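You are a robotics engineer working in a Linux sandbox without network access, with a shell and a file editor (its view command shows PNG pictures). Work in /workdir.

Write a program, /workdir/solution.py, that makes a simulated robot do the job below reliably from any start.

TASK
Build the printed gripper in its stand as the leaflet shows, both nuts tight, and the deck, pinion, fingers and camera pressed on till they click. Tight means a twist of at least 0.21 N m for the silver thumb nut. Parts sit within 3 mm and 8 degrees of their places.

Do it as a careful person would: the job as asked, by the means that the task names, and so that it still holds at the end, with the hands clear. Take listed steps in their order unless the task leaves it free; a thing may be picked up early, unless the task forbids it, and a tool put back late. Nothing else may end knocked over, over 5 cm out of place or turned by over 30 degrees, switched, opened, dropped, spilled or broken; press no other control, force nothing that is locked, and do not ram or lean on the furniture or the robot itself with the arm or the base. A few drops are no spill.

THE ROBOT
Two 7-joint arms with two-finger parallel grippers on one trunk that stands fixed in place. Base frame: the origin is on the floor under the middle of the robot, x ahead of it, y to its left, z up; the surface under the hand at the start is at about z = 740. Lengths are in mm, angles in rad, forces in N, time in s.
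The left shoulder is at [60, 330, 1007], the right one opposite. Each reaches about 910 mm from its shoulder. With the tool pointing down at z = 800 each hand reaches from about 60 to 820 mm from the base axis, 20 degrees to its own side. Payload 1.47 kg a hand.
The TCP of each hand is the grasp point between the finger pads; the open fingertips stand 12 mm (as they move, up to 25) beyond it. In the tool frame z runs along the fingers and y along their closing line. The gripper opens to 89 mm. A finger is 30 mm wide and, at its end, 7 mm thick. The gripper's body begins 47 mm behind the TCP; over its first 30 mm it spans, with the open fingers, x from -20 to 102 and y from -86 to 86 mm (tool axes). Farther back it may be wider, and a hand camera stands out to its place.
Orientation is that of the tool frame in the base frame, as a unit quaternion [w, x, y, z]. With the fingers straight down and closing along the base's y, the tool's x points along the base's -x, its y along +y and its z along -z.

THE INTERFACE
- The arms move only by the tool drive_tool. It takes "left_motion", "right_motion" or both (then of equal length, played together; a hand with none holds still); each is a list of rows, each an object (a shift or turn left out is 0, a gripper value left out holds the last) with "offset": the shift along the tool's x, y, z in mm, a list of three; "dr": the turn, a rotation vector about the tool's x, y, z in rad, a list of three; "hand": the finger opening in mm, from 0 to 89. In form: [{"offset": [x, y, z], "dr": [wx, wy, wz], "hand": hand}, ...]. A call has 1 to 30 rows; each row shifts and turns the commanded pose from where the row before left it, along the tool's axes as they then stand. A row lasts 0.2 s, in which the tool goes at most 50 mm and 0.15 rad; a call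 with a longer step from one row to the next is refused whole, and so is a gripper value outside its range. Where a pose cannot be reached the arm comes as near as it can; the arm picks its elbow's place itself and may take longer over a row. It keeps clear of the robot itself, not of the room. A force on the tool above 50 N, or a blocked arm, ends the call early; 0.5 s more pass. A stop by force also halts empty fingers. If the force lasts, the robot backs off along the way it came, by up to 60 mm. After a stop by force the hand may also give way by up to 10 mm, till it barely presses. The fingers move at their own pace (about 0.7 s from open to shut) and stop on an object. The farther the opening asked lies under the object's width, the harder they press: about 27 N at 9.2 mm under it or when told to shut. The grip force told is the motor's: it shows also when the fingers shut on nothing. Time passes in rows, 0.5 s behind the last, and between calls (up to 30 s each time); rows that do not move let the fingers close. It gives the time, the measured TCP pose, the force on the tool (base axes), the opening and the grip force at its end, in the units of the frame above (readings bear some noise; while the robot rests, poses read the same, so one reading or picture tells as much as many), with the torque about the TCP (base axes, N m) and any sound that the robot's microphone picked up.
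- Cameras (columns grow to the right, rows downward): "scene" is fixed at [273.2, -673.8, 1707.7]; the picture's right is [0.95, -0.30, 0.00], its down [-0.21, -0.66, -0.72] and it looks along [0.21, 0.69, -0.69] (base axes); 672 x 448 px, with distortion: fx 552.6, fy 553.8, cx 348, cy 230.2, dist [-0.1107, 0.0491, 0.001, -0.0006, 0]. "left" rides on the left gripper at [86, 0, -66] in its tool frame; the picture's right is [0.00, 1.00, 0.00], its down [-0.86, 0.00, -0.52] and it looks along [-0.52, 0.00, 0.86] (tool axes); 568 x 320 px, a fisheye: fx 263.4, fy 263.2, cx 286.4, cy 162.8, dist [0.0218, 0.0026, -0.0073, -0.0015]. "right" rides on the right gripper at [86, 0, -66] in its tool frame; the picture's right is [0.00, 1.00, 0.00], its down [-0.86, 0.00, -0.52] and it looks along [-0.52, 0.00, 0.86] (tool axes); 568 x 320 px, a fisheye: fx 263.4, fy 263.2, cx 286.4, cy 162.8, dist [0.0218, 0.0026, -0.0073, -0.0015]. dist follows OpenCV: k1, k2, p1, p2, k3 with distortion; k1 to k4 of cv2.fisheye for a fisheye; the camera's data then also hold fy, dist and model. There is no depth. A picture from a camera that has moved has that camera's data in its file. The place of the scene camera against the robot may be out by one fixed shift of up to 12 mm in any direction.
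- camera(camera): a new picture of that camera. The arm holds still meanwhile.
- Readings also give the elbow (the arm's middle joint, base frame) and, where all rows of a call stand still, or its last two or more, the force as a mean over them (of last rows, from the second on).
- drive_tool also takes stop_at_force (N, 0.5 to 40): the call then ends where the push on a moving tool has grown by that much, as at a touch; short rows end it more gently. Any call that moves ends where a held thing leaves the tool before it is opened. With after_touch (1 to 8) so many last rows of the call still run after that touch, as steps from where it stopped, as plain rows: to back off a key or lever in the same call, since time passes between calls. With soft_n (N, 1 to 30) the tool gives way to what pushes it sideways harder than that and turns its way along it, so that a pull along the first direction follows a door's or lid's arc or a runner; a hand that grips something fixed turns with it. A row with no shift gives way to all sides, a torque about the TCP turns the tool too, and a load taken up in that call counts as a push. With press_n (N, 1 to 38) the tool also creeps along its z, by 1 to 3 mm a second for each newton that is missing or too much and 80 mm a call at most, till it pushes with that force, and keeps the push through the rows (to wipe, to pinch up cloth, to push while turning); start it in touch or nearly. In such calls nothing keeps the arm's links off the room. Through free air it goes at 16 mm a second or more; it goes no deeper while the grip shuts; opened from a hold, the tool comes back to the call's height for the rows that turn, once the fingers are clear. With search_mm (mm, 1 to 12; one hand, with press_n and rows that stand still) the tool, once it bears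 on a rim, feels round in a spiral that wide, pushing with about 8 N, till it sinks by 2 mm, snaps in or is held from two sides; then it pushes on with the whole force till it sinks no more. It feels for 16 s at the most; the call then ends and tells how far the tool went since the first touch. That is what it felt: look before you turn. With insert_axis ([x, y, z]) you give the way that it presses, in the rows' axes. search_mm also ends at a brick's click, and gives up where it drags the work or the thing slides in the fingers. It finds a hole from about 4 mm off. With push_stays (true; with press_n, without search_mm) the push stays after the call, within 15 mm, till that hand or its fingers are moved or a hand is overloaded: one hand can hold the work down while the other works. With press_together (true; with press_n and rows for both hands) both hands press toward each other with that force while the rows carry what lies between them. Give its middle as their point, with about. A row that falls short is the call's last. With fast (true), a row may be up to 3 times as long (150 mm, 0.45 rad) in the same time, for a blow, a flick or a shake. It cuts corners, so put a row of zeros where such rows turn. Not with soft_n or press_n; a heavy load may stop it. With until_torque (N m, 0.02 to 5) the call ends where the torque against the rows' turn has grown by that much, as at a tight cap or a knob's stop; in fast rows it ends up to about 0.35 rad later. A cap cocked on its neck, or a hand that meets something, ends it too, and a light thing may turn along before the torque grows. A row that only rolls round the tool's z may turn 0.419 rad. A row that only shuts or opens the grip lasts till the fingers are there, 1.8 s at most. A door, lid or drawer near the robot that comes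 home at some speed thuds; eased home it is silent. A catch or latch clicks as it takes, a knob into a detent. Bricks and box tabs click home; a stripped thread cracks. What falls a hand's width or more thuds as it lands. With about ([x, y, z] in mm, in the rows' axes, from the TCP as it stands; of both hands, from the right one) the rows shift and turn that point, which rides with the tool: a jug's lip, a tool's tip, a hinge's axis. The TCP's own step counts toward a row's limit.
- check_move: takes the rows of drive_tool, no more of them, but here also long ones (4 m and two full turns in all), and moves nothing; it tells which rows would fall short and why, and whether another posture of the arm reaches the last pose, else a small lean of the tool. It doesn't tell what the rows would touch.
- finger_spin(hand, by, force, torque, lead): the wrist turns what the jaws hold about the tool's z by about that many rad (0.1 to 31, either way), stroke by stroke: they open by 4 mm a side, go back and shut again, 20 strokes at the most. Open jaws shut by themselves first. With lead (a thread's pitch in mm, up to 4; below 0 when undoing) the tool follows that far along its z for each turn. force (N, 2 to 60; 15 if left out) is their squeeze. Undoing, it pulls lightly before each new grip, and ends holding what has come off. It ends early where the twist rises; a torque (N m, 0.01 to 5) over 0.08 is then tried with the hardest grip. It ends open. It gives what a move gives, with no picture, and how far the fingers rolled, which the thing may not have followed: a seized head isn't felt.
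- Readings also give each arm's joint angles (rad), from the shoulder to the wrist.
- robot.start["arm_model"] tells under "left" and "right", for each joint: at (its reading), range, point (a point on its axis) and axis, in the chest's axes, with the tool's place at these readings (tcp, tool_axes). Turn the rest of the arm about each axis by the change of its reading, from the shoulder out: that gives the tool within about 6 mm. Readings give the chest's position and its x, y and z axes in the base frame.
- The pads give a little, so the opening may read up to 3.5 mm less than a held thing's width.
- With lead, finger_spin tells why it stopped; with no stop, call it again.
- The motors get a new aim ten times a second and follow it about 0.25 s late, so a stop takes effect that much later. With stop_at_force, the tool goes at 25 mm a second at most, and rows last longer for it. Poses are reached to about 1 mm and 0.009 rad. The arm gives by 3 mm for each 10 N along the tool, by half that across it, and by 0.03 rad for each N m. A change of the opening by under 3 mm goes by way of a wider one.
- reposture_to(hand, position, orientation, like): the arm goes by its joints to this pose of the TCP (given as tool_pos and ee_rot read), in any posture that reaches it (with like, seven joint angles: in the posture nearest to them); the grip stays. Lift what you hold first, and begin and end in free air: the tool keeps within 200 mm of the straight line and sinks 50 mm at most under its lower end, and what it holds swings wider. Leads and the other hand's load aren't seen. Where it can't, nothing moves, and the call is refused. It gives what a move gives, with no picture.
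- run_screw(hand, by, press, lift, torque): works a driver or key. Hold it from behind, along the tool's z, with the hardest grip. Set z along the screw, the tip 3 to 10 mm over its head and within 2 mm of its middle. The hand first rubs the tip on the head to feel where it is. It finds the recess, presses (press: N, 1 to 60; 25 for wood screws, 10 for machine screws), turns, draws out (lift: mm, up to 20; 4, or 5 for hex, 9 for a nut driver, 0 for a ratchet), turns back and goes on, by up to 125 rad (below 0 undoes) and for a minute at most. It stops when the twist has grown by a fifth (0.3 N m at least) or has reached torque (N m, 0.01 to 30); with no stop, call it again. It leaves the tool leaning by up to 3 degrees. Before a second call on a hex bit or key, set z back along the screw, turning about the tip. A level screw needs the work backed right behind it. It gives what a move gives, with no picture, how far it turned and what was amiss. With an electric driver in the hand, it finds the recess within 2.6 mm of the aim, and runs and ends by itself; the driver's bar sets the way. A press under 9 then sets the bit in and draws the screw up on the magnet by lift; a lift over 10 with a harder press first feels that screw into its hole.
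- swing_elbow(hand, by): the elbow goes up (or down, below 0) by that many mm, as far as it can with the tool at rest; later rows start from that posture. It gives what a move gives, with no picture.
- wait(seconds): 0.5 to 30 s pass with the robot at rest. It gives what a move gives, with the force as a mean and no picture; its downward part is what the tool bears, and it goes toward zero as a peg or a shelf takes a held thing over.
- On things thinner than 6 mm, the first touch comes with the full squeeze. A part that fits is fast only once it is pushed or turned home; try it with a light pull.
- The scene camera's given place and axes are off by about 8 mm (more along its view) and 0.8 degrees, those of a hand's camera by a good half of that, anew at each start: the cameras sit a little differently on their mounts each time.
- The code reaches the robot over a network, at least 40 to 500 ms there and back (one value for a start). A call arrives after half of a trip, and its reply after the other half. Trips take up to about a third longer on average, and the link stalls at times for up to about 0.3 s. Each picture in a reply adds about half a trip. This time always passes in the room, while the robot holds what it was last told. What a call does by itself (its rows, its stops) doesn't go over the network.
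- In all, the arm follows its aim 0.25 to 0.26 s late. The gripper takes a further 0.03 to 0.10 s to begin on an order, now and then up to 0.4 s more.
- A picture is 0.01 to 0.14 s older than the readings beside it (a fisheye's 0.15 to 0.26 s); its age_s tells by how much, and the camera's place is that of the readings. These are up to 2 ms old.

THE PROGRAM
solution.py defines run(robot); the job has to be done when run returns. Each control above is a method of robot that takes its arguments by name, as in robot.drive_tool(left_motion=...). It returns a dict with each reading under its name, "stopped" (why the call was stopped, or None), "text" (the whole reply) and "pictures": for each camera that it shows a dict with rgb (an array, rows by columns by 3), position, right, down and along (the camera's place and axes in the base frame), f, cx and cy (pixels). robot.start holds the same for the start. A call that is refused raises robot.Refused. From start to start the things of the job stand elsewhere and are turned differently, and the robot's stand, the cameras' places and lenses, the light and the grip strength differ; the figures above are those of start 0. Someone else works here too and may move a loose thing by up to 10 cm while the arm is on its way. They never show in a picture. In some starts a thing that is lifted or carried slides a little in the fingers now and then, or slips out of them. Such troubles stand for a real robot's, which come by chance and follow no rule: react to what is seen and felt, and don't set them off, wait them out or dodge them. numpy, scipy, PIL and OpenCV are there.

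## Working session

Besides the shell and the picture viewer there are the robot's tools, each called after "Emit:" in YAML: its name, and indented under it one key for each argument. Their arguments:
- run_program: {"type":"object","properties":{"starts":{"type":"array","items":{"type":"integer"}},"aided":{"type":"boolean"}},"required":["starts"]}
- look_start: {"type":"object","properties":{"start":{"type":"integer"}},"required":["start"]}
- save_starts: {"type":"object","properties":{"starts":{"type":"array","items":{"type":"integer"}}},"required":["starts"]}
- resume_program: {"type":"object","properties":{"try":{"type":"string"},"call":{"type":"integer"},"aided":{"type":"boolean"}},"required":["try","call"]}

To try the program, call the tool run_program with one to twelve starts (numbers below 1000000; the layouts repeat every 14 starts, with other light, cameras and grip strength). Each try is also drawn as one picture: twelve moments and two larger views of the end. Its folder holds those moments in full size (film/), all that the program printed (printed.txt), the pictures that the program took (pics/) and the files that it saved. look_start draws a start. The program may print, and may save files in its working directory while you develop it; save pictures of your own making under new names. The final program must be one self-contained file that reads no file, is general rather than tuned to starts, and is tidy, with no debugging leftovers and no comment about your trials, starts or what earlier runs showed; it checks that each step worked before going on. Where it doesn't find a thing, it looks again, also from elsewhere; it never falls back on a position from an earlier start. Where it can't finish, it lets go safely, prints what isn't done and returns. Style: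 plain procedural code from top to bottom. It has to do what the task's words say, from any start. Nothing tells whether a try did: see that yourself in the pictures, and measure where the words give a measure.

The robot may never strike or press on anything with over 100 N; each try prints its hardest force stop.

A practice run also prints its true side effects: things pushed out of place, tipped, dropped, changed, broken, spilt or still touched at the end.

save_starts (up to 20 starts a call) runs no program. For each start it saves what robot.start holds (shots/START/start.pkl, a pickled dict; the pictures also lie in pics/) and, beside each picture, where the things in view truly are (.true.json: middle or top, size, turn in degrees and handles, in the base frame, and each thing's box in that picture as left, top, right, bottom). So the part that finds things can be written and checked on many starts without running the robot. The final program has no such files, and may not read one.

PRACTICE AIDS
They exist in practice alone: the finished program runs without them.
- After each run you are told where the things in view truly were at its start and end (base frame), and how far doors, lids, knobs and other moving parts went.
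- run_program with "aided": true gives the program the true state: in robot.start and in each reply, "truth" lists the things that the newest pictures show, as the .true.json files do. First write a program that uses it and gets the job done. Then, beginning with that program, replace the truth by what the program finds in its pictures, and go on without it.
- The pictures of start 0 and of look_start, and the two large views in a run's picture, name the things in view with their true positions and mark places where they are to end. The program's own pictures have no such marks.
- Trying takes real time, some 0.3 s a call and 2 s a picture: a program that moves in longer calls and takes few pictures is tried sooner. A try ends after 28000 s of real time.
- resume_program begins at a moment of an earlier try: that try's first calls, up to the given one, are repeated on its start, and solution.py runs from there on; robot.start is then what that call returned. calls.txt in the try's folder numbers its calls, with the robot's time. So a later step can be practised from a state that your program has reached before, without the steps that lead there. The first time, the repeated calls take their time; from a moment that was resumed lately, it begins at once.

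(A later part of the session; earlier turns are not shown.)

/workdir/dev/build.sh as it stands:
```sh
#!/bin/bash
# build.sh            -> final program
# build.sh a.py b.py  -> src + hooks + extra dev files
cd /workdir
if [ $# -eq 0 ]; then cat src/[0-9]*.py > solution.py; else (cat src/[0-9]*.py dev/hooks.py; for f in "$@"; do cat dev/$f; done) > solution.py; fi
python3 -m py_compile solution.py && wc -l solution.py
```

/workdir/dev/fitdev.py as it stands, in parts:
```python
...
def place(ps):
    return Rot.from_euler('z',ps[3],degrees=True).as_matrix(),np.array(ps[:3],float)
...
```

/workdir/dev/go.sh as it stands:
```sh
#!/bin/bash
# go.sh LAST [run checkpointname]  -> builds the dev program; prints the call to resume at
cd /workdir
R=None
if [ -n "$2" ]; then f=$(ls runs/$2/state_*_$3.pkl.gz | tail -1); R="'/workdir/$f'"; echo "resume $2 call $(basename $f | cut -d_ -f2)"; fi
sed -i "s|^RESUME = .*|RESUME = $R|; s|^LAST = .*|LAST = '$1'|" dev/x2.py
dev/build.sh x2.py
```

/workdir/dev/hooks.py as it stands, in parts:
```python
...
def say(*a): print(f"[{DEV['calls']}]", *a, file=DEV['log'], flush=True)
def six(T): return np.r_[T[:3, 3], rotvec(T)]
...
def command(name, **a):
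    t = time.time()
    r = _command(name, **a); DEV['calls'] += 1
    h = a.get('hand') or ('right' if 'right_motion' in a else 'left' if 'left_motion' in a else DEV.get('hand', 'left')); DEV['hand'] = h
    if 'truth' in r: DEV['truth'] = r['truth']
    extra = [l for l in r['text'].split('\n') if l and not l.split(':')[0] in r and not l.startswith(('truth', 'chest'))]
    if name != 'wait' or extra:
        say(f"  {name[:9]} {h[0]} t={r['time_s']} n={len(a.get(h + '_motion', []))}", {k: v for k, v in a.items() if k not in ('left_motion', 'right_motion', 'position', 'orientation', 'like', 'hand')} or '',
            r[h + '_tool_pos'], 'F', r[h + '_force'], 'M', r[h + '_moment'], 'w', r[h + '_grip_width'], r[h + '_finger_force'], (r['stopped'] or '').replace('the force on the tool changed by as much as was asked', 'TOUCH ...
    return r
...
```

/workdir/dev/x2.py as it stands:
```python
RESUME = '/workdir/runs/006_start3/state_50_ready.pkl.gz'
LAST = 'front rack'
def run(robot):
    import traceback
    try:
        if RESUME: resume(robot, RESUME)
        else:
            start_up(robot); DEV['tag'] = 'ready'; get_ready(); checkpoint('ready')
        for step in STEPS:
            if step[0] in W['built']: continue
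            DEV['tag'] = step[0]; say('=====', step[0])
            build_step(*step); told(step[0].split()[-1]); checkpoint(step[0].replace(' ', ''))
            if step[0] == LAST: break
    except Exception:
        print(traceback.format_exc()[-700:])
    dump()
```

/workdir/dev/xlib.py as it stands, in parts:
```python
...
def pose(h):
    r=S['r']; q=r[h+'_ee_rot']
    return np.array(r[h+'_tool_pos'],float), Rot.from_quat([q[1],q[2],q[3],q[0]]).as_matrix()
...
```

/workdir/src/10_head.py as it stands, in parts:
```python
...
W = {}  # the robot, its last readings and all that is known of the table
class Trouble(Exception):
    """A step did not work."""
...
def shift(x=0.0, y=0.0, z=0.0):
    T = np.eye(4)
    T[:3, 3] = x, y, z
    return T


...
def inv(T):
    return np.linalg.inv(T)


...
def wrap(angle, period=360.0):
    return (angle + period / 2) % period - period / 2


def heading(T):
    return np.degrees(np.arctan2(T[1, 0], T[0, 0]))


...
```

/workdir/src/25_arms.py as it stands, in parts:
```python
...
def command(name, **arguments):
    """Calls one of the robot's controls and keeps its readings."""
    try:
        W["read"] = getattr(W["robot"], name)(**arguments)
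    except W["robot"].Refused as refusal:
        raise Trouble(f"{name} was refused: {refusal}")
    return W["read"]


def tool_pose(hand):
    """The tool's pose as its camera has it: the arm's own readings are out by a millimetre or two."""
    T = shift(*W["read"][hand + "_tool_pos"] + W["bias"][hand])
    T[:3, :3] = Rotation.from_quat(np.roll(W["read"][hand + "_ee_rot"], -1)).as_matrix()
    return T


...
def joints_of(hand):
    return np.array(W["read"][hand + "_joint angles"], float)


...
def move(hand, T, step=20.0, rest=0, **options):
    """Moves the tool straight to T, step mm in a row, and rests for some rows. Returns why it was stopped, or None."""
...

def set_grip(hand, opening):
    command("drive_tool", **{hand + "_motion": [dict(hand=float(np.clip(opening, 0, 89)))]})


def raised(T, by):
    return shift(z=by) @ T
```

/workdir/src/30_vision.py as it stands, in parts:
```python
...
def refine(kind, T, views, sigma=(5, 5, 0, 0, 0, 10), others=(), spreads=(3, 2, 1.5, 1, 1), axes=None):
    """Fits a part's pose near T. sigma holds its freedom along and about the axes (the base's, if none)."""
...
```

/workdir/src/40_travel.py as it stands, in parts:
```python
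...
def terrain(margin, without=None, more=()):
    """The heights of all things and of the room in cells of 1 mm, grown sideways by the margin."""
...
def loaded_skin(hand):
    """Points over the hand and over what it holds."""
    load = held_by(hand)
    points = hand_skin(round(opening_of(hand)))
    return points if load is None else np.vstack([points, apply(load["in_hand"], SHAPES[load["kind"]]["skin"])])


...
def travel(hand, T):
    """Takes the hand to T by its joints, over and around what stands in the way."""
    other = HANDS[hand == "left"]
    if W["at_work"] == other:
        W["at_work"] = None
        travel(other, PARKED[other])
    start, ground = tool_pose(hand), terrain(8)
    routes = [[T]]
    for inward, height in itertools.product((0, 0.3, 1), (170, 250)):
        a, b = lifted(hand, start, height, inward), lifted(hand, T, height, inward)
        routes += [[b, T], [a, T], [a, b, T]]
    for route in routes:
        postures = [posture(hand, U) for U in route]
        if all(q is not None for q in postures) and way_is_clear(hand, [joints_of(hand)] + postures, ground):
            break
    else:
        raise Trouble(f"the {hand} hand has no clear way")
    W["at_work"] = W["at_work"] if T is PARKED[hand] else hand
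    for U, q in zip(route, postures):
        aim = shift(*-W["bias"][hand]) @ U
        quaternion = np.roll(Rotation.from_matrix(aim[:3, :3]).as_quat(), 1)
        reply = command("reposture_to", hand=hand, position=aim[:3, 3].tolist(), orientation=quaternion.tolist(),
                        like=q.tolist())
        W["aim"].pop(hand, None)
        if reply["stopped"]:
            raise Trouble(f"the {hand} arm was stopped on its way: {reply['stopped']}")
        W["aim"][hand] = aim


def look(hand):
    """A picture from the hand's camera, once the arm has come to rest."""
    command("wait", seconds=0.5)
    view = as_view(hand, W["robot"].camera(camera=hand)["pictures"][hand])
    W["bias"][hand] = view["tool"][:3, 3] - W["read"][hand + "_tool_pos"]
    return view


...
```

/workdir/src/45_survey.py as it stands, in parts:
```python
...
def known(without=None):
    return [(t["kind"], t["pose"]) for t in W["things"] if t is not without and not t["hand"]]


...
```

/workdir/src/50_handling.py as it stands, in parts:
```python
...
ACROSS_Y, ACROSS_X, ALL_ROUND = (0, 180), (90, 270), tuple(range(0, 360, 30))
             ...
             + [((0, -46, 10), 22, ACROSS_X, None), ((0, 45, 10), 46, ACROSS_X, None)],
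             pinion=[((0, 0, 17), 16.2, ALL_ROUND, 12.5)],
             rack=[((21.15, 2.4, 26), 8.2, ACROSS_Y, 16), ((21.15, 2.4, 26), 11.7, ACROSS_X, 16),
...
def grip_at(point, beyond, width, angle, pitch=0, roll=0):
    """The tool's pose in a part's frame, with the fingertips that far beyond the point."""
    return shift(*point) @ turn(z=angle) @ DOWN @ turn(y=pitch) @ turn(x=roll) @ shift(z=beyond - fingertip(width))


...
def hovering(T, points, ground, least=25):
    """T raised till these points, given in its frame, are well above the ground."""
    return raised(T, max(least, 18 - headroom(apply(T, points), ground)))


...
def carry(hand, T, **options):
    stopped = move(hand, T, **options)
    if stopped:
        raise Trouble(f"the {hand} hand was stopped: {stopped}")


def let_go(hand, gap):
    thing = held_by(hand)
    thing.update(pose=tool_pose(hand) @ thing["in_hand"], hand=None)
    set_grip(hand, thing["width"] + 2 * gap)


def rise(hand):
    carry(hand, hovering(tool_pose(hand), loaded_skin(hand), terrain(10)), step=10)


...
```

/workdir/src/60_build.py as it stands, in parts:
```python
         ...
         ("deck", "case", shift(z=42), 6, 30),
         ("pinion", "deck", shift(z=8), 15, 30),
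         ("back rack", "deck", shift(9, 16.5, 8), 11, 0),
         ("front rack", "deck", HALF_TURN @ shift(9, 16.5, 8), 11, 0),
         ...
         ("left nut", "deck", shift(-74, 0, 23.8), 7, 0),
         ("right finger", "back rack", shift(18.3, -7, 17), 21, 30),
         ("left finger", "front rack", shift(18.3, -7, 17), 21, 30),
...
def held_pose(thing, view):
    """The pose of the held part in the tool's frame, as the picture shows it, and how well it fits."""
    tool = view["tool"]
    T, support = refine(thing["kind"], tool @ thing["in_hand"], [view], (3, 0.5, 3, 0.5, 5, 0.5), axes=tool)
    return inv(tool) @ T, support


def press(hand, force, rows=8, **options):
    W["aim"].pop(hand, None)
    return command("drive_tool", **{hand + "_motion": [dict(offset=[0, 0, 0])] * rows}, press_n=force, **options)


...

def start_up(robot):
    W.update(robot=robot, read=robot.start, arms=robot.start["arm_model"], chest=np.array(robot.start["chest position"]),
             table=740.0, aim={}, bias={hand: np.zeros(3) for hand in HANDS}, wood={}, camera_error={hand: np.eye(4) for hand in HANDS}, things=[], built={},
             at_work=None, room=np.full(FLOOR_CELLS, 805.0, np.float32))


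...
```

Emit:
run_program:
  starts: [3]
  aided: true

```text
start 3: the program ran to its end; ended at 63 s after 30 calls; force stops 0; side effects: none; picture: runs/011_start3/film.png
truly, at the start (base frame, mm): motor case middle [478.0, -11.0, 764.0], turned -84.0 degrees; stepper motor middle [599.0, -37.0, 770.0], turned -49.0 degrees; deck cover middle [782.0, 93.0, 756.0], turned -90.0 degrees; camera mast middle [761.0, -113.0, 773.0], turned -112.0 degrees; driver board middle [677.0, -9.0, 746.0], turned 172.0 degrees; toothed rack middle [503.0, 385.0, 759.0], turned -58.0 degrees; rubber tip middle [526.0, 82.0, 752.0], turned 95.0 degrees; toothed rack middle [396.0, 202.0, 759.0], turned 173.0 degrees; rubber tip middle [698.0, 89.0, 752.0], turned 5.0 degrees; slide deck middle [733.0, 333.0, 755.0], turned -112.0 degrees; pinion middle [438.0, 339.0, 751.0], turned 173.0 degrees; wrist camera middle [763.0, -239.0, 753.0], turned -26.0 degrees; gripper finger middle [626.0, -117.0, 769.0], turned -153.0 degrees; silver thumb nut middle [468.0, 179.0, 751.0], turned -130.0 degrees; gripper finger middle [492.0, 286.0, 769.0], turned 176.0 degrees; silver thumb nut middle [664.0, -183.0, 751.0], turned -66.0 degrees
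truly, at the end (base frame, mm): motor case middle [478.0, -11.0, 764.0], turned -84.0 degrees; stepper motor middle [599.0, -37.0, 770.0], turned -49.0 degrees; deck cover middle [782.0, 93.0, 756.0], turned -90.0 degrees; camera mast middle [761.0, -113.0, 773.0], turned -112.0 degrees; driver board middle [677.0, -9.0, 746.0], turned 172.0 degrees; toothed rack middle [503.0, 385.0, 759.0], turned -58.0 degrees; rubber tip middle [526.0, 82.0, 752.0], turned 95.0 degrees; toothed rack middle [396.0, 202.0, 759.0], turned 173.0 degrees; rubber tip middle [698.0, 89.0, 752.0], turned 5.0 degrees; slide deck middle [733.0, 333.0, 755.0], turned -112.0 degrees; pinion middle [438.0, 339.0, 751.0], turned 173.0 degrees; wrist camera middle [763.0, -239.0, 753.0], turned -26.0 degrees; gripper finger middle [626.0, -117.0, 769.0], turned -153.0 degrees; silver thumb nut middle [468.0, 179.0, 751.0], turned -130.0 degrees; gripper finger middle [492.0, 286.0, 769.0], turned 176.0 degrees; silver thumb nut middle [664.0, -183.0, 751.0], turned -66.0 degrees
```

```bash
cd /workdir; tail -n +9 runs/011_start3/dev.txt | cut -c1-170
```

```text
               19.7 [605.3, 140.8, 772.4] [-0.  -0.  -0.1] F [-7.4, 2.9, 17.5] M [0.09, 0.17, 0.02]   [-7.64, 2.81, 16.99]
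      rtz (0, 0, -10) [-8.14  0.15 16.99]
               21.6 [605.3, 140.8, 772.4] [-0.  -0.  -0.1] F [-6.7, 1.9, 15.6] M [0.05, 0.22, -0.01]   [-5.47, 1.56, 16.04]
      rtz (-2, 0, 0) [-5.68 -0.32 16.04]
               23.5 [605.3, 140.9, 772.4] [-0.1 -0.2 -0.1] F [-0.1, 0.9, 13.7] M [0.06, 0.23, -0.05]   [-0.16, 0.71, 13.66]
      rtz (-2, 0, 0) [-0.38  0.62 13.66]
               25.4 [605.1, 140.9, 772.5] [-0.2 -0.5  0. ] F [3.3, -0.7, 11.9] M [-0.02, 0.1, -0.01]   [3.53, -0.99, 11.9]
      rtz (-2, 0, 0) [ 3.66  0.22 11.9 ]
               27.4 [605.2, 140.9, 772.5] [-0.3 -0.3  0. ] F [0.2, 0.9, 19.2] M [0.0, 0.29, 0.0]   [0.57, 0.46, 18.44]
      rtz (0, 0, -4) [ 0.39  0.62 18.44]
               29.3 [605.0, 141.0, 772.5] [-0.5 -0.7  0. ] F [2.7, -0.2, 19.3] M [0.01, 0.2, -0.01]   [2.66, -0.45, 18.79]
      rtz (-2, 0, 0) [ 2.66  0.45 18.79]
               31.2 [605.0, 141.1, 772.6] [-0.6 -0.9 -0.1] F [4.9, -3.8, 16.6] M [-0.06, 0.13, 0.04]   [4.4, -3.76, 16.09]
      rtz (0, 2, 0) [ 5.39 -2.11 16.09]
               33.1 [605.0, 141.1, 772.6] [-0.6 -0.8 -0.1] F [4.1, -4.1, 16.2] M [-0.08, 0.14, 0.08]   [3.88, -4.24, 16.53]
      rtz (0, 2, 0) [ 5.05 -2.73 16.53]
               35.0 [605.0, 141.0, 772.6] [-0.5 -0.8  0. ] F [3.5, -1.6, 16.2] M [0.0, 0.2, -0.01]   [3.78, -0.93, 16.74]
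      rtz (0, -4, 0) [ 3.87  0.36 16.74]
               36.9 [604.9, 140.9, 772.6] [-0.1 -1.   0.1] F [7.3, 3.0, 14.7] M [0.06, 0.02, -0.04]   [6.48, 2.03, 14.98]
      rtz (0, -4, 0) [ 5.46  4.04 14.98]
               38.8 [604.9, 141.1, 772.6] [-0.3 -1.   0. ] F [6.6, -1.1, 16.8] M [-0.02, 0.1, -0.01]   [5.54, -1.8, 15.95]
      rtz (0, 4, 0) [ 5.82  0.11 15.95]
               40.7 [605.2, 140.9, 772.4] [-0.1 -0.2  0. ] F [-4.0, 1.9, 20.4] M [0.06, 0.32, -0.02]   [-3.74, 1.81, 20.79]
      rtz (4, 0, 0) [-4.13  0.48 20.79]
[5]   reposture l t=41.7 n=0  [605.0, 141.0, 772.5] F [-0.6, 0.1, 1.8] M [0.0, 0.07, -0.01] w 0.0 20.6  
zero           43.6 [605.2, 140.9, 772.5] [-0.1 -0.1  0. ] F [0.4, -1.5, 1.0] M [-0.02, 0.01, 0.02]   [-0.2, 0.03, 0.35]
      rtz (0, 0, 0) [-0.2  -0.04  0.35]
up             44.7 [605.2, 141.4, 781.5] [-0.1 -0.2  0. ] F [-0.6, 0.3, 0.6] M [0.0, -0.04, -0.01]   
touch          47.9 [604.5, 141.3, 772.4] [-0.1 -0.1  0. ] F [0.3, 0.7, 0.5] M [-0.01, 0.05, 0.01] stopped in row 13 (left hand): the force  
soft           51.9 [605.5, 141.1, 772.2] [-0.2 -0.   0. ] F [0.0, 0.3, 24.9] M [0.04, 0.11, 0.04]   [-2.63, 1.31, 22.19]
[6]   reposture l t=52.8 n=0  [605.4, 141.1, 772.3] F [-0.3, -0.2, -0.8] M [-0.03, -0.02, 0.03] w 0.0 20.3  
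up             53.9 [604.6, 141.2, 780.2] [-0.1 -0.   0. ] F [0.3, -0.8, -0.6] M [-0.01, -0.04, 0.02]   
touch          57.0 [606.0, 141.5, 772.4] [-0.2 -0.   0. ] F [0.3, 0.2, 1.0] M [0.02, -0.02, 0.01] stopped in row 12 (left hand): the force  
axis           60.9 [605.4, 141.6, 772.5] [-0.6 -1.1  0. ] F [2.8, 0.6, 27.8] M [0.05, 0.36, -0.03]   [1.65, 0.56, 23.52]
[7]   reposture l t=61.8 n=0  [605.4, 141.6, 772.6] F [-0.4, 0.7, 0.4] M [0.03, 0.04, -0.01] w 0.0 20.8  
up             62.9 [605.1, 141.4, 789.4] [-0.6 -0.9  0. ] F [0.4, 0.1, -0.2] M [-0.01, -0.02, 0.0]   
```

```bash
cd /workdir
python3 - <<'E'
p='src/25_arms.py'; s=open(p).read()
s=s.replace('''def set_grip(''','''def reposture(hand, T, joints):
    """Takes the arm to T by its joints."""
    aim = shift(*-W["bias"][hand]) @ T
    quaternion = np.roll(Rotation.from_matrix(aim[:3, :3]).as_quat(), 1)
    stopped = command("reposture_to", hand=hand, position=aim[:3, 3].tolist(), orientation=quaternion.tolist(),
                      like=joints.tolist())["stopped"]
    W["aim"].pop(hand, None)
    if stopped:
        raise Trouble(f"the {hand} arm was stopped on its way: {stopped}")
    W["aim"][hand] = aim


def relax(hand):
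    """Lets the arm rest where it is, without pushing."""
    reposture(hand, tool_pose(hand), joints_of(hand))


def set_grip(''')
open(p,'w').write(s)
p='src/40_travel.py'; s=open(p).read()
a=s.index('        aim = shift(*-W["bias"]'); b=s.index('\n\ndef look(')
s=s[:a]+'        reposture(hand, U, q)\n'+s[b:]
open(p,'w').write(s)
p='src/60_build.py'; s=open(p).read()
a=s.index('def press('); b=s.index('def start_up')
s=s[:a]+'''def press(hand, force, rows=10, **options):
    """Presses straight down, giving way to the sides."""
    options = options or dict(soft_n=2)
    reply = command("drive_tool", **{hand + "_motion": [dict(offset=[0, 0, 0])] * rows}, press_n=force, **options)
    relax(hand)
    return reply


def press_deck(thing):
    """Presses the deck down over the case's pegs with the fingertips."""
    set_grip("left", 40)
    T = max((thing["pose"] @ grip_at((0, 0, 18.8), 0, 40, a) for a in ACROSS_X), key=lambda T: -abs(wrap(heading(T) - heading(tool_pose("left")))))
    travel("left", raised(T, 35))
    move("left", raised(T, 8), step=10, stop_at_force=5)
    move("left", raised(T, -8), step=1, stop_at_force=5)
    say('touch', tool_pose("left")[2, 3] - T[2, 3])
    for f in (10, 20, 30):
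        press("left", f)
        say('pressed', f, tool_pose("left")[2, 3] - T[2, 3])
    rise("left")


def put_in(thing, goal, support, depth, force):
    """Puts the part that the left hand holds in its place."""
    hand, kind = "left", thing["kind"]
    on_support = inv(support["pose"]) @ goal
    travel(hand, hovering(goal @ inv(thing["in_hand"]), loaded_skin(hand), terrain(10)))
    view = look(hand)
    before, now = held_pose(thing, thing["first"]), held_pose(thing, view)
    say(kind, 'in hand', six(thing["in_hand"])[:3], round(thing['support'], 2), 'first', six(before[0] @ inv(thing["in_hand"])), round(before[1], 2), 'now', six(now[0] @ inv(thing["in_hand"])), round(now[1], 2))
    others = known(support) + [(kind, view["tool"] @ thing["in_hand"])]
    T, s = refine(support["kind"], support["pose"], [view], (0.5, 0.5, 0, 0, 0, 0.5), others, (1.5, 1, 1))
    say('support', support['kind'], six(inv(support["pose"]) @ T), round(s, 2))
    T = support["pose"] @ on_support @ inv(thing["in_hand"])
    carry(hand, raised(T, depth + 5), step=10)
    move(hand, raised(T, -6), step=max(1.0, (depth + 11) / 29), stop_at_force=5)
    where = lambda: six(inv(goal) @ tool_pose(hand) @ thing["in_hand"])
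    say('lowered', where())
    if where()[2] > 1:
        press(hand, 6 if kind == "deck" else 10)
        say('pushed', where())
    if where()[2] > depth - 2:
        press(hand, 12, search_mm=3)
        say('searched', where())
    if force and kind != "deck":
        for f in (10, 20, force):
            press(hand, f)
            say('pressed', f, where())
    let_go(hand, 3.5)
    rise(hand)
    if kind == "deck":
        press_deck(thing)
    view = look(hand)
    T, s = refine(kind, goal, [view], (1, 1, 0, 0, 0, 2), known(thing))
    U, s2 = refine(kind, raised(goal, thing["pose"][2, 3] - goal[2, 3]), [view], (1, 1, 3, 2, 2, 2), known(thing))
    say('placed', six(inv(goal) @ T), round(s, 2), 'free', six(inv(goal) @ U), round(s2, 2))
    thing.update(pose=T, fixed=True)


'''+s[b:]
open(p,'w').write(s)
p='dev/hooks.py'; s=open(p).read()
s=s.replace("    if name != 'wait' or extra:","    extra += [f'{k}={r[k]}' for k in r if k not in W['robot'].start and not k.startswith(('left joints', 'right joints', 'left_mean', 'right_mean', 'stopped', 'truth', 'pictures', 'text'))]\n    if name != 'wait' or extra:")
s=s.replace("f\"  {name[:9]} {h[0]} t={r['time_s']} n=","f\"  {name[:5]} {h[0]} n=")
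open(p,'w').write(s)
E
dev/go.sh "front rack" 008_start3 motor
```

```text
resume 008_start3 call 93
1348 solution.py
```

Emit:
resume_program:
  try: "008_start3"
  call: 93
  aided: true

```text
start 3: the program ran to its end; ended at 210 s after 28 calls; force stops 0; side effects: gr deck is still touched; picture: runs/012_start3/film.png
truly, at the start (base frame, mm): motor case middle [478.0, -11.0, 764.0], turned -84.0 degrees; stepper motor middle [599.0, -37.0, 770.0], turned -49.0 degrees; deck cover middle [782.0, 93.0, 756.0], turned -90.0 degrees; camera mast middle [761.0, -113.0, 773.0], turned -112.0 degrees; driver board middle [677.0, -9.0, 746.0], turned 172.0 degrees; toothed rack middle [503.0, 385.0, 759.0], turned -58.0 degrees; rubber tip middle [526.0, 82.0, 752.0], turned 95.0 degrees; toothed rack middle [396.0, 202.0, 759.0], turned 173.0 degrees; rubber tip middle [698.0, 89.0, 752.0], turned 5.0 degrees; slide deck middle [733.0, 333.0, 755.0], turned -112.0 degrees; pinion middle [438.0, 339.0, 751.0], turned 173.0 degrees; wrist camera middle [763.0, -239.0, 753.0], turned -26.0 degrees; gripper finger middle [626.0, -117.0, 769.0], turned -153.0 degrees; silver thumb nut middle [468.0, 179.0, 751.0], turned -130.0 degrees; gripper finger middle [492.0, 286.0, 769.0], turned 176.0 degrees; silver thumb nut middle [664.0, -183.0, 751.0], turned -66.0 degrees
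truly, at the end (base frame, mm): motor case middle [605.0, 140.0, 772.0], turned -90.0 degrees; deck cover middle [782.0, 93.0, 756.0], turned -90.0 degrees; camera mast middle [761.0, -113.0, 773.0], turned -112.0 degrees; driver board middle [677.0, -9.0, 746.0], turned 172.0 degrees; rubber tip middle [526.0, 82.0, 752.0], turned 95.0 degrees; toothed rack middle [396.0, 202.0, 759.0], turned 173.0 degrees; rubber tip middle [698.0, 89.0, 752.0], turned 5.0 degrees; slide deck middle [603.0, 140.0, 805.0], turned -90.0 degrees; wrist camera middle [763.0, -239.0, 753.0], turned -26.0 degrees; gripper finger middle [626.0, -117.0, 769.0], turned -153.0 degrees; silver thumb nut middle [468.0, 179.0, 751.0], turned -130.0 degrees; gripper finger middle [492.0, 286.0, 769.0], turned 176.0 degrees; silver thumb nut middle [664.0, -183.0, 751.0], turned -66.0 degrees; cover rest middle [782.0, 93.0, 747.0], turned -90.0 degrees; parts block middle [773.0, -85.0, 746.0], turned -112.0 degrees; brown mailer left front ear middle [486.0, -484.0, 741.0], turned to -0.0 degrees (shut 90.0, open 0.0)
truly, parts that move: brown mailer left front ear turns from 90 (shut) to 0 (open) degrees: -0 at the start, -0 to -0 on the way, -0 at the end
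^^^^^^^^^^^^^^^^^^^^^^^^^^^^^^^^^
  File "solution.py", line 1264, in put_in
    press_deck(thing)
    ~~~~~~~~~~^^^^^^^
  File "solution.py", line 1230, in press_deck
    press("left", f)
    ~~~~~^^^^^^^^^^^
  File "solution.py", line 1217, in press
    relax(hand)
    ~~~~~^^^^^^
  File "solution.py", line 315, in relax
    reposture(hand, tool_pose(hand), joints_of(hand))
    ~~~~~~~~~^^^^^^^^^^^^^^^^^^^^^^^^^^^^^^^^^^^^^^^^
  File "solution.py", line 309, in reposture
    raise Trouble(f"the {hand} arm was stopped on its way: {stopped}")
<run_path>.Trouble: the left arm was stopped on its way: stopped (left hand): the held thing left the tool; the commanded pose is now the measured one
```

```bash
cd /workdir; cut -c1-250 runs/012_start3/dev.txt | grep -v " repos \|picture"
```

```text
[93] ===== deck
[94]   drive l n=1  [604.6, 140.5, 831.1] F [0.3, 0.0, -0.7] M [0.01, 0.01, -0.01] w 66.6 0.1  
[98] inspect deck 0.65 [ 736.   333.1  740.3   -0.    -0.  -112. ] moved 0.6
[99]   drive l n=1  [720.2, 293.0, 795.4] F [-1.0, 0.5, -0.6] M [0.0, -0.01, 0.01] w 66.6 0.1  
[100]   drive l n=8 {'stop_at_force': 8} [720.2, 294.7, 765.2] F [-0.9, 0.3, 0.2] M [0.02, 0.0, 0.01] w 66.6 0.0  
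[101]   drive l n=1  [720.2, 294.5, 765.4] F [0.9, -0.4, 0.1] M [-0.12, -0.01, -0.01] w 54.1 25.8  
[104]   drive l n=3  [719.8, 295.4, 790.6] F [-0.8, -0.4, -1.7] M [-0.04, -0.01, -0.01] w 54.1 25.8  
[108] deck in hand [40.36  0.4  25.89] 0.57 first [ 0.16 -0.1  -0.38 -0.15  0.23 -0.04] 0.69 now [ 0.07 -0.12 -0.24 -0.18  0.11 -0.03] 0.7
[108] support case [-0. -0.  0. -0. -0. -0.] 0.0
[109]   drive l n=3  [605.2, 101.1, 826.5] F [-0.5, -0.3, -0.8] M [-0.05, 0.01, -0.01] w 54.1 26.1  
[110]   drive l n=18 {'stop_at_force': 5} [604.7, 100.3, 815.5] F [0.4, 0.1, -0.2] M [-0.08, 0.05, -0.02] w 54.1 26.0 row 17: TOUCH heard=snap
[110] lowered [-0.3   0.62  0.21 -0.07  0.11 -0.28]
[111]   drive l n=1  [604.7, 100.3, 815.5] F [-0.5, -0.3, -0.1] M [0.0, 0.0, 0.02] w 60.5 0.1  
[112]   drive l n=4  [605.2, 99.8, 847.4] F [0.0, -0.8, -0.5] M [-0.01, 0.02, -0.01] w 60.5 0.0  
[113]   drive l n=1  [605.2, 99.7, 847.4] F [-0.2, -0.1, 0.0] M [0.0, 0.0, 0.01] w 39.7 0.0  
[116]   drive l n=3 {'stop_at_force': 5} [606.1, 141.9, 840.4] F [0.3, -0.1, 0.6] M [-0.06, 0.03, 0.0] w 39.7 0.0  
[117]   drive l n=17 {'stop_at_force': 5} [605.3, 140.3, 832.5] F [0.2, -0.4, 0.9] M [-0.02, 0.02, -0.02] w 39.7 0.3 row 14: TOUCH 
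[117] touch -0.20279827338254108
[118]   drive l n=10 {'press_n': 10, 'soft_n': 2} [605.6, 140.1, 832.3] F [-0.5, 0.5, 9.5] M [-0.01, 0.09, 0.05] w 40.2 0.9  
[119] pressed 10 -0.20279827338254108
[120]   drive l n=10 {'press_n': 20, 'soft_n': 2} [606.1, 139.6, 832.2] F [-2.4, -0.1, 20.7] M [0.07, 0.07, 0.04] w 40.9 3.5  
```

```bash
cd /workdir; python3 - <<'E'
p='src/25_arms.py'; s=open(p).read()
s=s.replace('''    return W["read"]
''','''    W["heard"] += str(W["read"].get("heard") or "")
    return W["read"]
''',1)
s=s.replace('''    """Takes the arm to T by its joints."""''','''    """Takes the arm to T by its joints. Returns why it was stopped, or None."""''')
s=s.replace('''    W["aim"].pop(hand, None)
    if stopped:
        raise Trouble(f"the {hand} arm was stopped on its way: {stopped}")
    W["aim"][hand] = aim
''','''    W["aim"][hand] = shift(*-W["bias"][hand]) @ tool_pose(hand) if stopped else aim
    return stopped
''')
open(p,'w').write(s)
p='src/40_travel.py'; s=open(p).read()
s=s.replace('''        reposture(hand, U, q)
''','''        stopped = reposture(hand, U, q)
        if stopped:
            raise Trouble(f"the {hand} arm was stopped on its way: {stopped}")
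''')
open(p,'w').write(s)
p='src/60_build.py'; s=open(p).read()
s=s.replace("aim={}, bias","heard='', aim={}, bias").replace('''    carry(hand, raised(T, depth + 5), step=10)
''','''    carry(hand, raised(T, depth + 5), step=10)
    W["heard"] = ""
''').replace('''            press(hand, f)
            say('pressed', f, where())
''','''            if "snap" not in W["heard"]:
                press(hand, f)
                say('pressed', f, where())
''').replace('''    if kind == "deck":
        press_deck''','''    if kind == "deck" and "snap" not in W["heard"]:
        press_deck''')
open(p,'w').write(s)
E
dev/go.sh "front rack" 008_start3 motor
```

```text
resume 008_start3 call 93
1351 solution.py
```

Emit:
resume_program:
  try: "008_start3"
  call: 93
  aided: true

```text
start 3: the program ran to its end; ended at 312 s after 85 calls; force stops 0; side effects: none; picture: runs/013_start3/film.png
truly, at the start (base frame, mm): motor case middle [478.0, -11.0, 764.0], turned -84.0 degrees; stepper motor middle [599.0, -37.0, 770.0], turned -49.0 degrees; deck cover middle [782.0, 93.0, 756.0], turned -90.0 degrees; camera mast middle [761.0, -113.0, 773.0], turned -112.0 degrees; driver board middle [677.0, -9.0, 746.0], turned 172.0 degrees; toothed rack middle [503.0, 385.0, 759.0], turned -58.0 degrees; rubber tip middle [526.0, 82.0, 752.0], turned 95.0 degrees; toothed rack middle [396.0, 202.0, 759.0], turned 173.0 degrees; rubber tip middle [698.0, 89.0, 752.0], turned 5.0 degrees; slide deck middle [733.0, 333.0, 755.0], turned -112.0 degrees; pinion middle [438.0, 339.0, 751.0], turned 173.0 degrees; wrist camera middle [763.0, -239.0, 753.0], turned -26.0 degrees; gripper finger middle [626.0, -117.0, 769.0], turned -153.0 degrees; silver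 thumb nut middle [468.0, 179.0, 751.0], turned -130.0 degrees; gripper finger middle [492.0, 286.0, 769.0], turned 176.0 degrees; silver thumb nut middle [664.0, -183.0, 751.0], turned -66.0 degrees
truly, at the end (base frame, mm): deck cover middle [782.0, 93.0, 756.0], turned -90.0 degrees; camera mast middle [761.0, -113.0, 773.0], turned -112.0 degrees; driver board middle [677.0, -9.0, 746.0], turned 172.0 degrees; toothed rack middle [589.0, 148.0, 815.0], turned 90.0 degrees; rubber tip middle [526.0, 82.0, 752.0], turned 95.0 degrees; toothed rack middle [622.0, 131.0, 815.0], turned -90.0 degrees; rubber tip middle [698.0, 89.0, 752.0], turned 5.0 degrees; slide deck middle [603.0, 140.0, 805.0], turned -90.0 degrees; pinion middle [605.0, 139.0, 807.0], turned 90.0 degrees; wrist camera middle [763.0, -239.0, 753.0], turned -26.0 degrees; gripper finger middle [626.0, -117.0, 769.0], turned -153.0 degrees; silver thumb nut middle [468.0, 179.0, 751.0], turned -130.0 degrees; gripper finger middle [492.0, 286.0, 769.0], turned 176.0 degrees; silver thumb nut middle [664.0, -183.0, 751.0], turned -66.0 degrees; cover rest middle [782.0, 93.0, 747.0], turned -90.0 degrees; brown mailer left front ear middle [486.0, -484.0, 741.0], turned to -0.0 degrees (shut 90.0, open 0.0)
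truly, parts that move: brown mailer left front ear turns from 90 (shut) to 0 (open) degrees: -0 at the start, -0 to -0 on the way, -0 at the end; brown mailer left inner wall turns from 90 (shut) to 0 (open) degrees: 0 at the start, 0 to 0 on the way, 0 at the end; brown mailer left wall top turns from 90 (shut) to 0 (open) degrees: 0 at the start, 0 to 0 on the way, 0 at the end; brown mailer front wall turns from 90 (shut) to 0 (open) degrees: 0 at the start, 0 to 0 on the way, 0 at the end
```

```bash
cd /workdir; cat > dev/lg.sh <<'E'
#!/bin/bash
# lg.sh run [from-step]: condensed log
sed -n "/===== $2/,\$p" /workdir/runs/$1/dev.txt | grep -v "  picture" | awk '!/^\[[0-9]+\]   (repos|drive|wait)/ || /heard|press_n|row [0-9]|stopped/' | sed -E "s/'stop_at_force'/sf/; s/ +/ /g; s/-0\. /0 /g; s/0\. /0 /g" | cut -c1-${3:-210}
E
chmod +x dev/lg.sh; dev/lg.sh 013_start3 deck
```

```text
[93] ===== deck
[98] inspect deck 0.67 [ 735.9 333.2 740.3 0 0 -112. ] moved 0.6
[108] deck in hand [40.2 0.03 26.33] 0.64 first [ 0 -0.01 -0.02 0.04 -0.2 -0.03] 0.65 now [-0.01 0 -0.06 0.02 -0.03 0.1 ] 0.66
[108] support case [0 0 0 0 0 -0.] 0.0
[110] drive l n=18 {sf: 5} [604.9, 100.2, 819.2] F [0.6, 0.3, -1.0] M [-0.02, 0.02, 0.01] w 54.0 26.1 row 12: TOUCH 
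[110] lowered [ 0.03 0.35 3.38 -0.15 0.08 0.04]
[111] drive l n=10 {'press_n': 6, 'soft_n': 2} [605.2, 100.0, 815.7] F [-1.9, 1.0, 6.1] M [0.09, 0.1, 0.14] w 54.0 26.0 heard=snap
[112] pushed [ 0.23 0.65 -0.02 -0.15 0.08 0.04]
[116] placed [ 0.33 0.54 0 0 0 -0.12] 0.8 free [ 0.19 0.49 0.29 -0.37 0.01 -0.22] 0.83
[116] truth deck [ 1.6 -2.4 64.7] yaw -0.0 tilt 0 [790.0, 820.0]
[116] CHECKPOINT deck
[116] ===== pinion
[121] inspect pinion 0.61 [438.5 341. 740.3 0 0 23.1] moved 0.9
[131] pinion in hand [ 0.06 -0.68 38.07] 0.53 first [-1.57 0.05 0.08 -0.02 3.57 0.01] 0.57 now [-0.29 0.24 0.43 0 0.33 0.02] 0.55
[131] support deck [-0.13 0.16 0 0 0 -0.07] 0.68
[133] drive l n=27 {sf: 5} [605.2, 139.7, 834.0] F [-0.1, 0.5, 0.7] M [0.05, -0.02, -0.05] w 15.9 27.3 row 26: TOUCH heard=snap
[133] lowered [-0.48 0.22 -1.7 0.15 0.21 0.2 ]
[137] placed [ 0.89 0.66 0 0 0 0.08] 0.56 free [ 0.41 -0.27 -1.27 -0.05 0.65 0.05] 0.61
[137] truth pinion [ 2.6 -0.4 66.7] yaw 179.0 tilt 0 [796.0, 817.0]
[137] CHECKPOINT pinion
[137] ===== back rack
[141] inspect rack 0.82 [395.7 203.7 740.3 0 0 172.9] moved 0.6
[151] rack in hand [20.62 -2.24 39.88] 0.75 first [ 0.58 -0.16 -0.97 -0.17 -0.48 0.1 ] 0.77 now [ 0.05 0.05 -0.05 -0.09 0.61 0.05] 0.72
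[151] support deck [-0.01 0.02 0 0 0 -0.05] 0.81
[153] drive l n=23 {sf: 5} [623.8, 109.6, 835.5] F [0.7, 0.2, 1.0] M [0.07, -0.01, 0.03] w 8.5 28.1 row 22: TOUCH 
[153] lowered [ 0.51 0.19 -1.95 0.04 0.03 0 ]
[157] placed [-0.94 -0.22 0 0 0 0.19] 0.71 free [ 0.17 0.01 -1.68 -0.08 0.13 -0.26] 0.73
[157] truth rack [10.6 16.6 74.7] yaw -1.0 tilt 0 [796.0, 834.0]
[157] CHECKPOINT backrack
[157] ===== front rack
[162] inspect rack 0.77 [503.5 386.4 740.3 0 0 -58.3] moved 0.8
[172] rack in hand [20.97 -1.89 41.6 ] 0.77 first [ 0.63 -0.01 -0.88 -0.03 -0.56 0.03] 0.8 now [ 0.48 -0.09 -1.07 0.26 0.91 0.07] 0.7
[172] support deck [ 0.24 -0.01 0 0 0 -0.06] 0.82
[174] drive l n=23 {sf: 5} [587.2, 169.7, 837.1] F [-0.8, 0.3, 0.1] M [-0.01, 0.0, -0.02] w 8.2 27.5 row 22: TOUCH 
[174] lowered [-0.31 -0.58 -1.53 -0.02 0.05 0.12]
[178] placed [-0.08 0.21 0 0 0 -1.94] 0.5 free [-0.37 -0.27 -1.15 -0.95 -1.88 -2.23] 0.61
[178] truth rack [ -6.4 -16.4 74.7] yaw 180.0 tilt 0 [796.0, 834.0]
[178] truth rack [10.6 16.6 74.7] yaw -0.0 tilt 0 [796.0, 834.0]
[178] CHECKPOINT frontrack
```

```bash
cd /workdir; python3 - <<'E'
p='src/60_build.py'; s=open(p).read()
s=s.replace('"deck", shift(z=8), 15','"deck", shift(z=6.2), 17').replace('16.5, 8), 11','16.5, 6.2), 13').replace('-7, 17), 21','-7, 18.8), 19')
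s=s.replace('''    if where()[2] > 1:
        press(hand, 6''','''    if kind == "nut":
        tighten(hand, where)
    if where()[2] > 1:
        press(hand, 6''')
s=s.replace('''def put_in(''','''def tighten(hand, where):
    for _ in range(3):
        reply = command("finger_spin", hand=hand, by=31, force=15, torque=0.3, lead=1.0)
        say('spun', where(), reply["text"][reply["text"].rindex("chest axes"):][70:])
        if reply["stopped"]:
            break
    relax(hand)


def put_in(''')
open(p,'w').write(s)
E
dev/go.sh "right nut" 013_start3 deck
```

```text
resume 013_start3 call 116
1362 solution.py
```

Emit:
resume_program:
  try: "013_start3"
  call: 116
  aided: true

```text
start 3: the program ran to its end; ended at 193 s after 0 calls; force stops 0; side effects: none; picture: runs/014_start3/film.png
truly, at the start (base frame, mm): motor case middle [478.0, -11.0, 764.0], turned -84.0 degrees; stepper motor middle [599.0, -37.0, 770.0], turned -49.0 degrees; deck cover middle [782.0, 93.0, 756.0], turned -90.0 degrees; camera mast middle [761.0, -113.0, 773.0], turned -112.0 degrees; driver board middle [677.0, -9.0, 746.0], turned 172.0 degrees; toothed rack middle [503.0, 385.0, 759.0], turned -58.0 degrees; rubber tip middle [526.0, 82.0, 752.0], turned 95.0 degrees; toothed rack middle [396.0, 202.0, 759.0], turned 173.0 degrees; rubber tip middle [698.0, 89.0, 752.0], turned 5.0 degrees; slide deck middle [733.0, 333.0, 755.0], turned -112.0 degrees; pinion middle [438.0, 339.0, 751.0], turned 173.0 degrees; wrist camera middle [763.0, -239.0, 753.0], turned -26.0 degrees; gripper finger middle [626.0, -117.0, 769.0], turned -153.0 degrees; silver thumb nut middle [468.0, 179.0, 751.0], turned -130.0 degrees; gripper finger middle [492.0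, 286.0, 769.0], turned 176.0 degrees; silver thumb nut middle [664.0, -183.0, 751.0], turned -66.0 degrees
truly, at the end (base frame, mm): stepper motor middle [605.0, 140.0, 783.0], turned 0.0 degrees; deck cover middle [782.0, 93.0, 756.0], turned -90.0 degrees; camera mast middle [761.0, -113.0, 773.0], turned -112.0 degrees; driver board middle [677.0, -9.0, 746.0], turned 172.0 degrees; rubber tip middle [526.0, 82.0, 752.0], turned 95.0 degrees; toothed rack middle [396.0, 202.0, 759.0], turned 173.0 degrees; rubber tip middle [698.0, 89.0, 752.0], turned 5.0 degrees; slide deck middle [603.0, 140.0, 805.0], turned -90.0 degrees; wrist camera middle [763.0, -239.0, 753.0], turned -26.0 degrees; gripper finger middle [626.0, -117.0, 769.0], turned -153.0 degrees; silver thumb nut middle [468.0, 179.0, 751.0], turned -130.0 degrees; gripper finger middle [492.0, 286.0, 769.0], turned 176.0 degrees; silver thumb nut middle [664.0, -183.0, 751.0], turned -66.0 degrees; cover rest middle [782.0, 93.0, 747.0], turned -90.0 degrees; parts block middle [773.0, -85.0, 746.0], turned -112.0 degrees; brown mailer left front ear middle [486.0, -484.0, 741.0], turned to -0.0 degrees (shut 90.0, open 0.0)
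truly, parts that move: brown mailer left front ear turns from 90 (shut) to 0 (open) degrees: -0 at the start, -0 to -0 on the way, -0 at the end
Traceback (most recent call last):
  File "solution.py", line 1358, in run
    build_step(*step); told(step[0].split()[-1]); checkpoint(step[0].replace(' ', ''))
    ~~~~~~~~~~^^^^^^^
  File "solution.py", line 1294, in build_step
    thing, goal = pick_up(name.split()[-1], support["pose"] @ offset)
                  ~~~~~~~^^^^^^^^^^^^^^^^^^^^^^^^^^^^^^^^^^^^^^^^^^^^
  File "solution.py", line 1198, in pick_up
    raise Trouble(f"no hand can take the {kind} as it lies")
<run_path>.Trouble: no hand can take the pinion as it lies
```

```bash
cd /workdir; dev/lg.sh 014_start3 pinion 400
```

```text
[116] ===== pinion
[116] plan_fetch pinion 50.1s None
```

```bash
cd /workdir; sed -i 's/pinion=\[((0, 0, 17), 16.2, ALL_ROUND, 12.5)\]/pinion=[((0, 0, 17), 16.2, ALL_ROUND, 13.8)]/' src/50_handling.py; dev/go.sh "right nut" 013_start3 deck
```

```text
resume 013_start3 call 116
1362 solution.py
```

Emit:
resume_program:
  try: "013_start3"
  call: 116
  aided: true

```text
start 3: the program ran to its end; ended at 339 s after 74 calls; force stops 0; side effects: none; picture: runs/015_start3/film.png
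truly, at the start (base frame, mm): motor case middle [478.0, -11.0, 764.0], turned -84.0 degrees; stepper motor middle [599.0, -37.0, 770.0], turned -49.0 degrees; deck cover middle [782.0, 93.0, 756.0], turned -90.0 degrees; camera mast middle [761.0, -113.0, 773.0], turned -112.0 degrees; driver board middle [677.0, -9.0, 746.0], turned 172.0 degrees; toothed rack middle [503.0, 385.0, 759.0], turned -58.0 degrees; rubber tip middle [526.0, 82.0, 752.0], turned 95.0 degrees; toothed rack middle [396.0, 202.0, 759.0], turned 173.0 degrees; rubber tip middle [698.0, 89.0, 752.0], turned 5.0 degrees; slide deck middle [733.0, 333.0, 755.0], turned -112.0 degrees; pinion middle [438.0, 339.0, 751.0], turned 173.0 degrees; wrist camera middle [763.0, -239.0, 753.0], turned -26.0 degrees; gripper finger middle [626.0, -117.0, 769.0], turned -153.0 degrees; silver thumb nut middle [468.0, 179.0, 751.0], turned -130.0 degrees; gripper finger middle [492.0, 286.0, 769.0], turned 176.0 degrees; silver thumb nut middle [664.0, -183.0, 751.0], turned -66.0 degrees
truly, at the end (base frame, mm): motor case middle [605.0, 140.0, 772.0], turned -90.0 degrees; stepper motor middle [605.0, 139.0, 783.0], turned 0.0 degrees; deck cover middle [782.0, 93.0, 756.0], turned -90.0 degrees; camera mast middle [761.0, -113.0, 773.0], turned -112.0 degrees; driver board middle [677.0, -9.0, 746.0], turned 172.0 degrees; rubber tip middle [526.0, 82.0, 752.0], turned 95.0 degrees; toothed rack middle [621.0, 130.0, 815.0], turned -90.0 degrees; rubber tip middle [698.0, 89.0, 752.0], turned 5.0 degrees; slide deck middle [602.0, 140.0, 805.0], turned -90.0 degrees; pinion middle [605.0, 139.0, 807.0], turned 89.0 degrees; wrist camera middle [763.0, -239.0, 753.0], turned -26.0 degrees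; gripper finger middle [626.0, -117.0, 769.0], turned -153.0 degrees; silver thumb nut middle [664.0, -183.0, 751.0], turned -66.0 degrees; cover rest middle [782.0, 93.0, 747.0], turned -91.0 degrees; gripper leaflet middle [939.0, 136.0, 873.0], turned -92.0 degrees; parts block middle [773.0, -85.0, 746.0], turned -112.0 degrees
truly, parts that move: brown mailer left front ear turns from 90 (shut) to 0 (open) degrees: -0 at the start, -0 to -0 on the way, -0 at the end; brown mailer left inner wall turns from 90 (shut) to 0 (open) degrees: 0 at the start, 0 to 0 on the way, 0 at the end; brown mailer left wall top turns from 90 (shut) to 0 (open) degrees: 0 at the start, 0 to 0 on the way, 0 at the end; brown mailer front wall turns from 90 (shut) to 0 (open) degrees: 0 at the start, 0 to 0 on the way, 0 at the end
Traceback (most recent call last):
  File "solution.py", line 1358, in run
    build_step(*step); told(step[0].split()[-1]); checkpoint(step[0].replace(' ', ''))
    ~~~~~~~~~~^^^^^^^
  File "solution.py", line 1294, in build_step
    thing, goal = pick_up(name.split()[-1], support["pose"] @ offset)
                  ~~~~~~~^^^^^^^^^^^^^^^^^^^^^^^^^^^^^^^^^^^^^^^^^^^^
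  File "solution.py", line 1199, in pick_up
    if take(thing, plan):
       ~~~~^^^^^^^^^^^^^
  File "solution.py", line 1103, in take
    raise Trouble(f"the fingers did not shut on the {kind}")
<run_path>.Trouble: the fingers did not shut on the cover
```

```bash
cd /workdir; dev/lg.sh 015_start3 pinion 400
```

```text
[116] ===== pinion
[121] inspect pinion 0.63 [438.9 340.9 740.3 0 0 22.8] moved 0.6
[131] pinion in hand [ 0.29 -0.2 39.76] 0.52 first [-0.49 0.27 0.64 -0.07 -0.28 0.06] 0.57 now [-0.94 0.21 0.87 0 0.72 -0.01] 0.56
[131] support deck [-0.02 0.12 0 0 0 0.05] 0.7
[133] drive l n=29 {sf: 5} [605.0, 140.7, 835.8] F [0.3, 0.0, 0.4] M [0.03, 0.01, -0.02] w 16.0 27.4 row 28: TOUCH heard=snap
[133] lowered [-0.47 0.53 0.1 0.2 -0.15 -0.02]
[137] placed [ 0.36 -0.42 0 0 0 -0.04] 0.76 free [ 0.25 -0.32 0.46 -0.52 0.66 0 ] 0.76
[137] truth pinion [ 1.6 -0.4 66.7] yaw 179.0 tilt 0 [796.0, 817.0]
[137] CHECKPOINT pinion
[137] ===== back rack
[141] inspect rack 0.83 [395.8 203.6 740.3 0 0 173. ] moved 0.6
[151] rack in hand [21.04 -2.51 39.97] 0.63 first [ 0.48 0.51 -0.8 0.14 -0.18 -0.49] 0.76 now [ 0.08 0.51 -0.46 0.18 1.2 -0.23] 0.72
[151] support deck [-0.24 0.02 0 0 0 0.06] 0.79
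[153] drive l n=25 {sf: 5} [624.3, 110.3, 835.6] F [0.1, -0.5, 1.0] M [0.01, -0.02, 0.02] w 8.6 27.8 row 22: TOUCH 
[153] lowered [-0.07 -0.19 -0.21 -0.01 0.03 0.17]
[157] placed [-0.03 0.06 0 0 0 0.02] 0.76 free [-0.09 0 -0.4 -0.25 0.91 -0.03] 0.79
[157] truth rack [10.6 16.6 74.7] yaw -0.0 tilt 0 [796.0, 834.0]
[157] CHECKPOINT backrack
[157] ===== front rack
[162] inspect rack 0.77 [503.5 386.6 740.3 0 0 -58.6] moved 0.6
[172] rack in hand [20.49 -2.12 41.52] 0.73 first [ 0.37 0.01 -0.54 0.03 -0.25 -0.1 ] 0.76 now [ 0.82 -0.15 -1.64 0.11 0.67 0.17] 0.72
[172] support deck [-0.13 -0.09 0 0 0 0.2 ] 0.86
[174] drive l n=25 {sf: 5} [586.8, 169.3, 847.9] F [-1.0, -0.2, 0.1] M [0.0, 0.02, -0.04] w 8.3 27.9 row 9: TOUCH 
[174] lowered [-0.01 -0.07 10.99 0.12 -0.09 0.18]
[175] drive l n=10 {'press_n': 10, 'soft_n': 2} [585.8, 169.2, 836.6] F [-2.2, 0.4, 9.1] M [0.06, 0.09, 0.0] w 8.3 28.1 
[176] pushed [-0.58 0.72 0.07 -0.04 0.4 -0.14]
[180] placed [-0.4 -0.11 0 0 0 0.7 ] 0.47 free [-0.1 0.47 -0.22 0.94 -0.52 0.76] 0.51
[180] truth rack [ -6.4 -17.4 74.7] yaw 180.0 tilt 0 [796.0, 834.0]
[180] truth rack [11.6 15.6 74.7] yaw -0.0 tilt 0 [796.0, 834.0]
[180] CHECKPOINT frontrack
[180] ===== cover
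[180] plan_fetch cover 1.3s {'hand': 'left', 'grip': array([ 38., 1., 16., 174., 1., -23.]), 'width': 54, 'gap': 5, 'above': array([781., 133., 804., 116., 118., -10.]), 'landing': array([430., -40., 740., 0., 0., 90.]), 'release': array([429., -2., 767., 119., 119., -16.])}
[185] inspect cover 0.77 [781.9 94.6 754.6 0 0 89.8] moved 0.4
```

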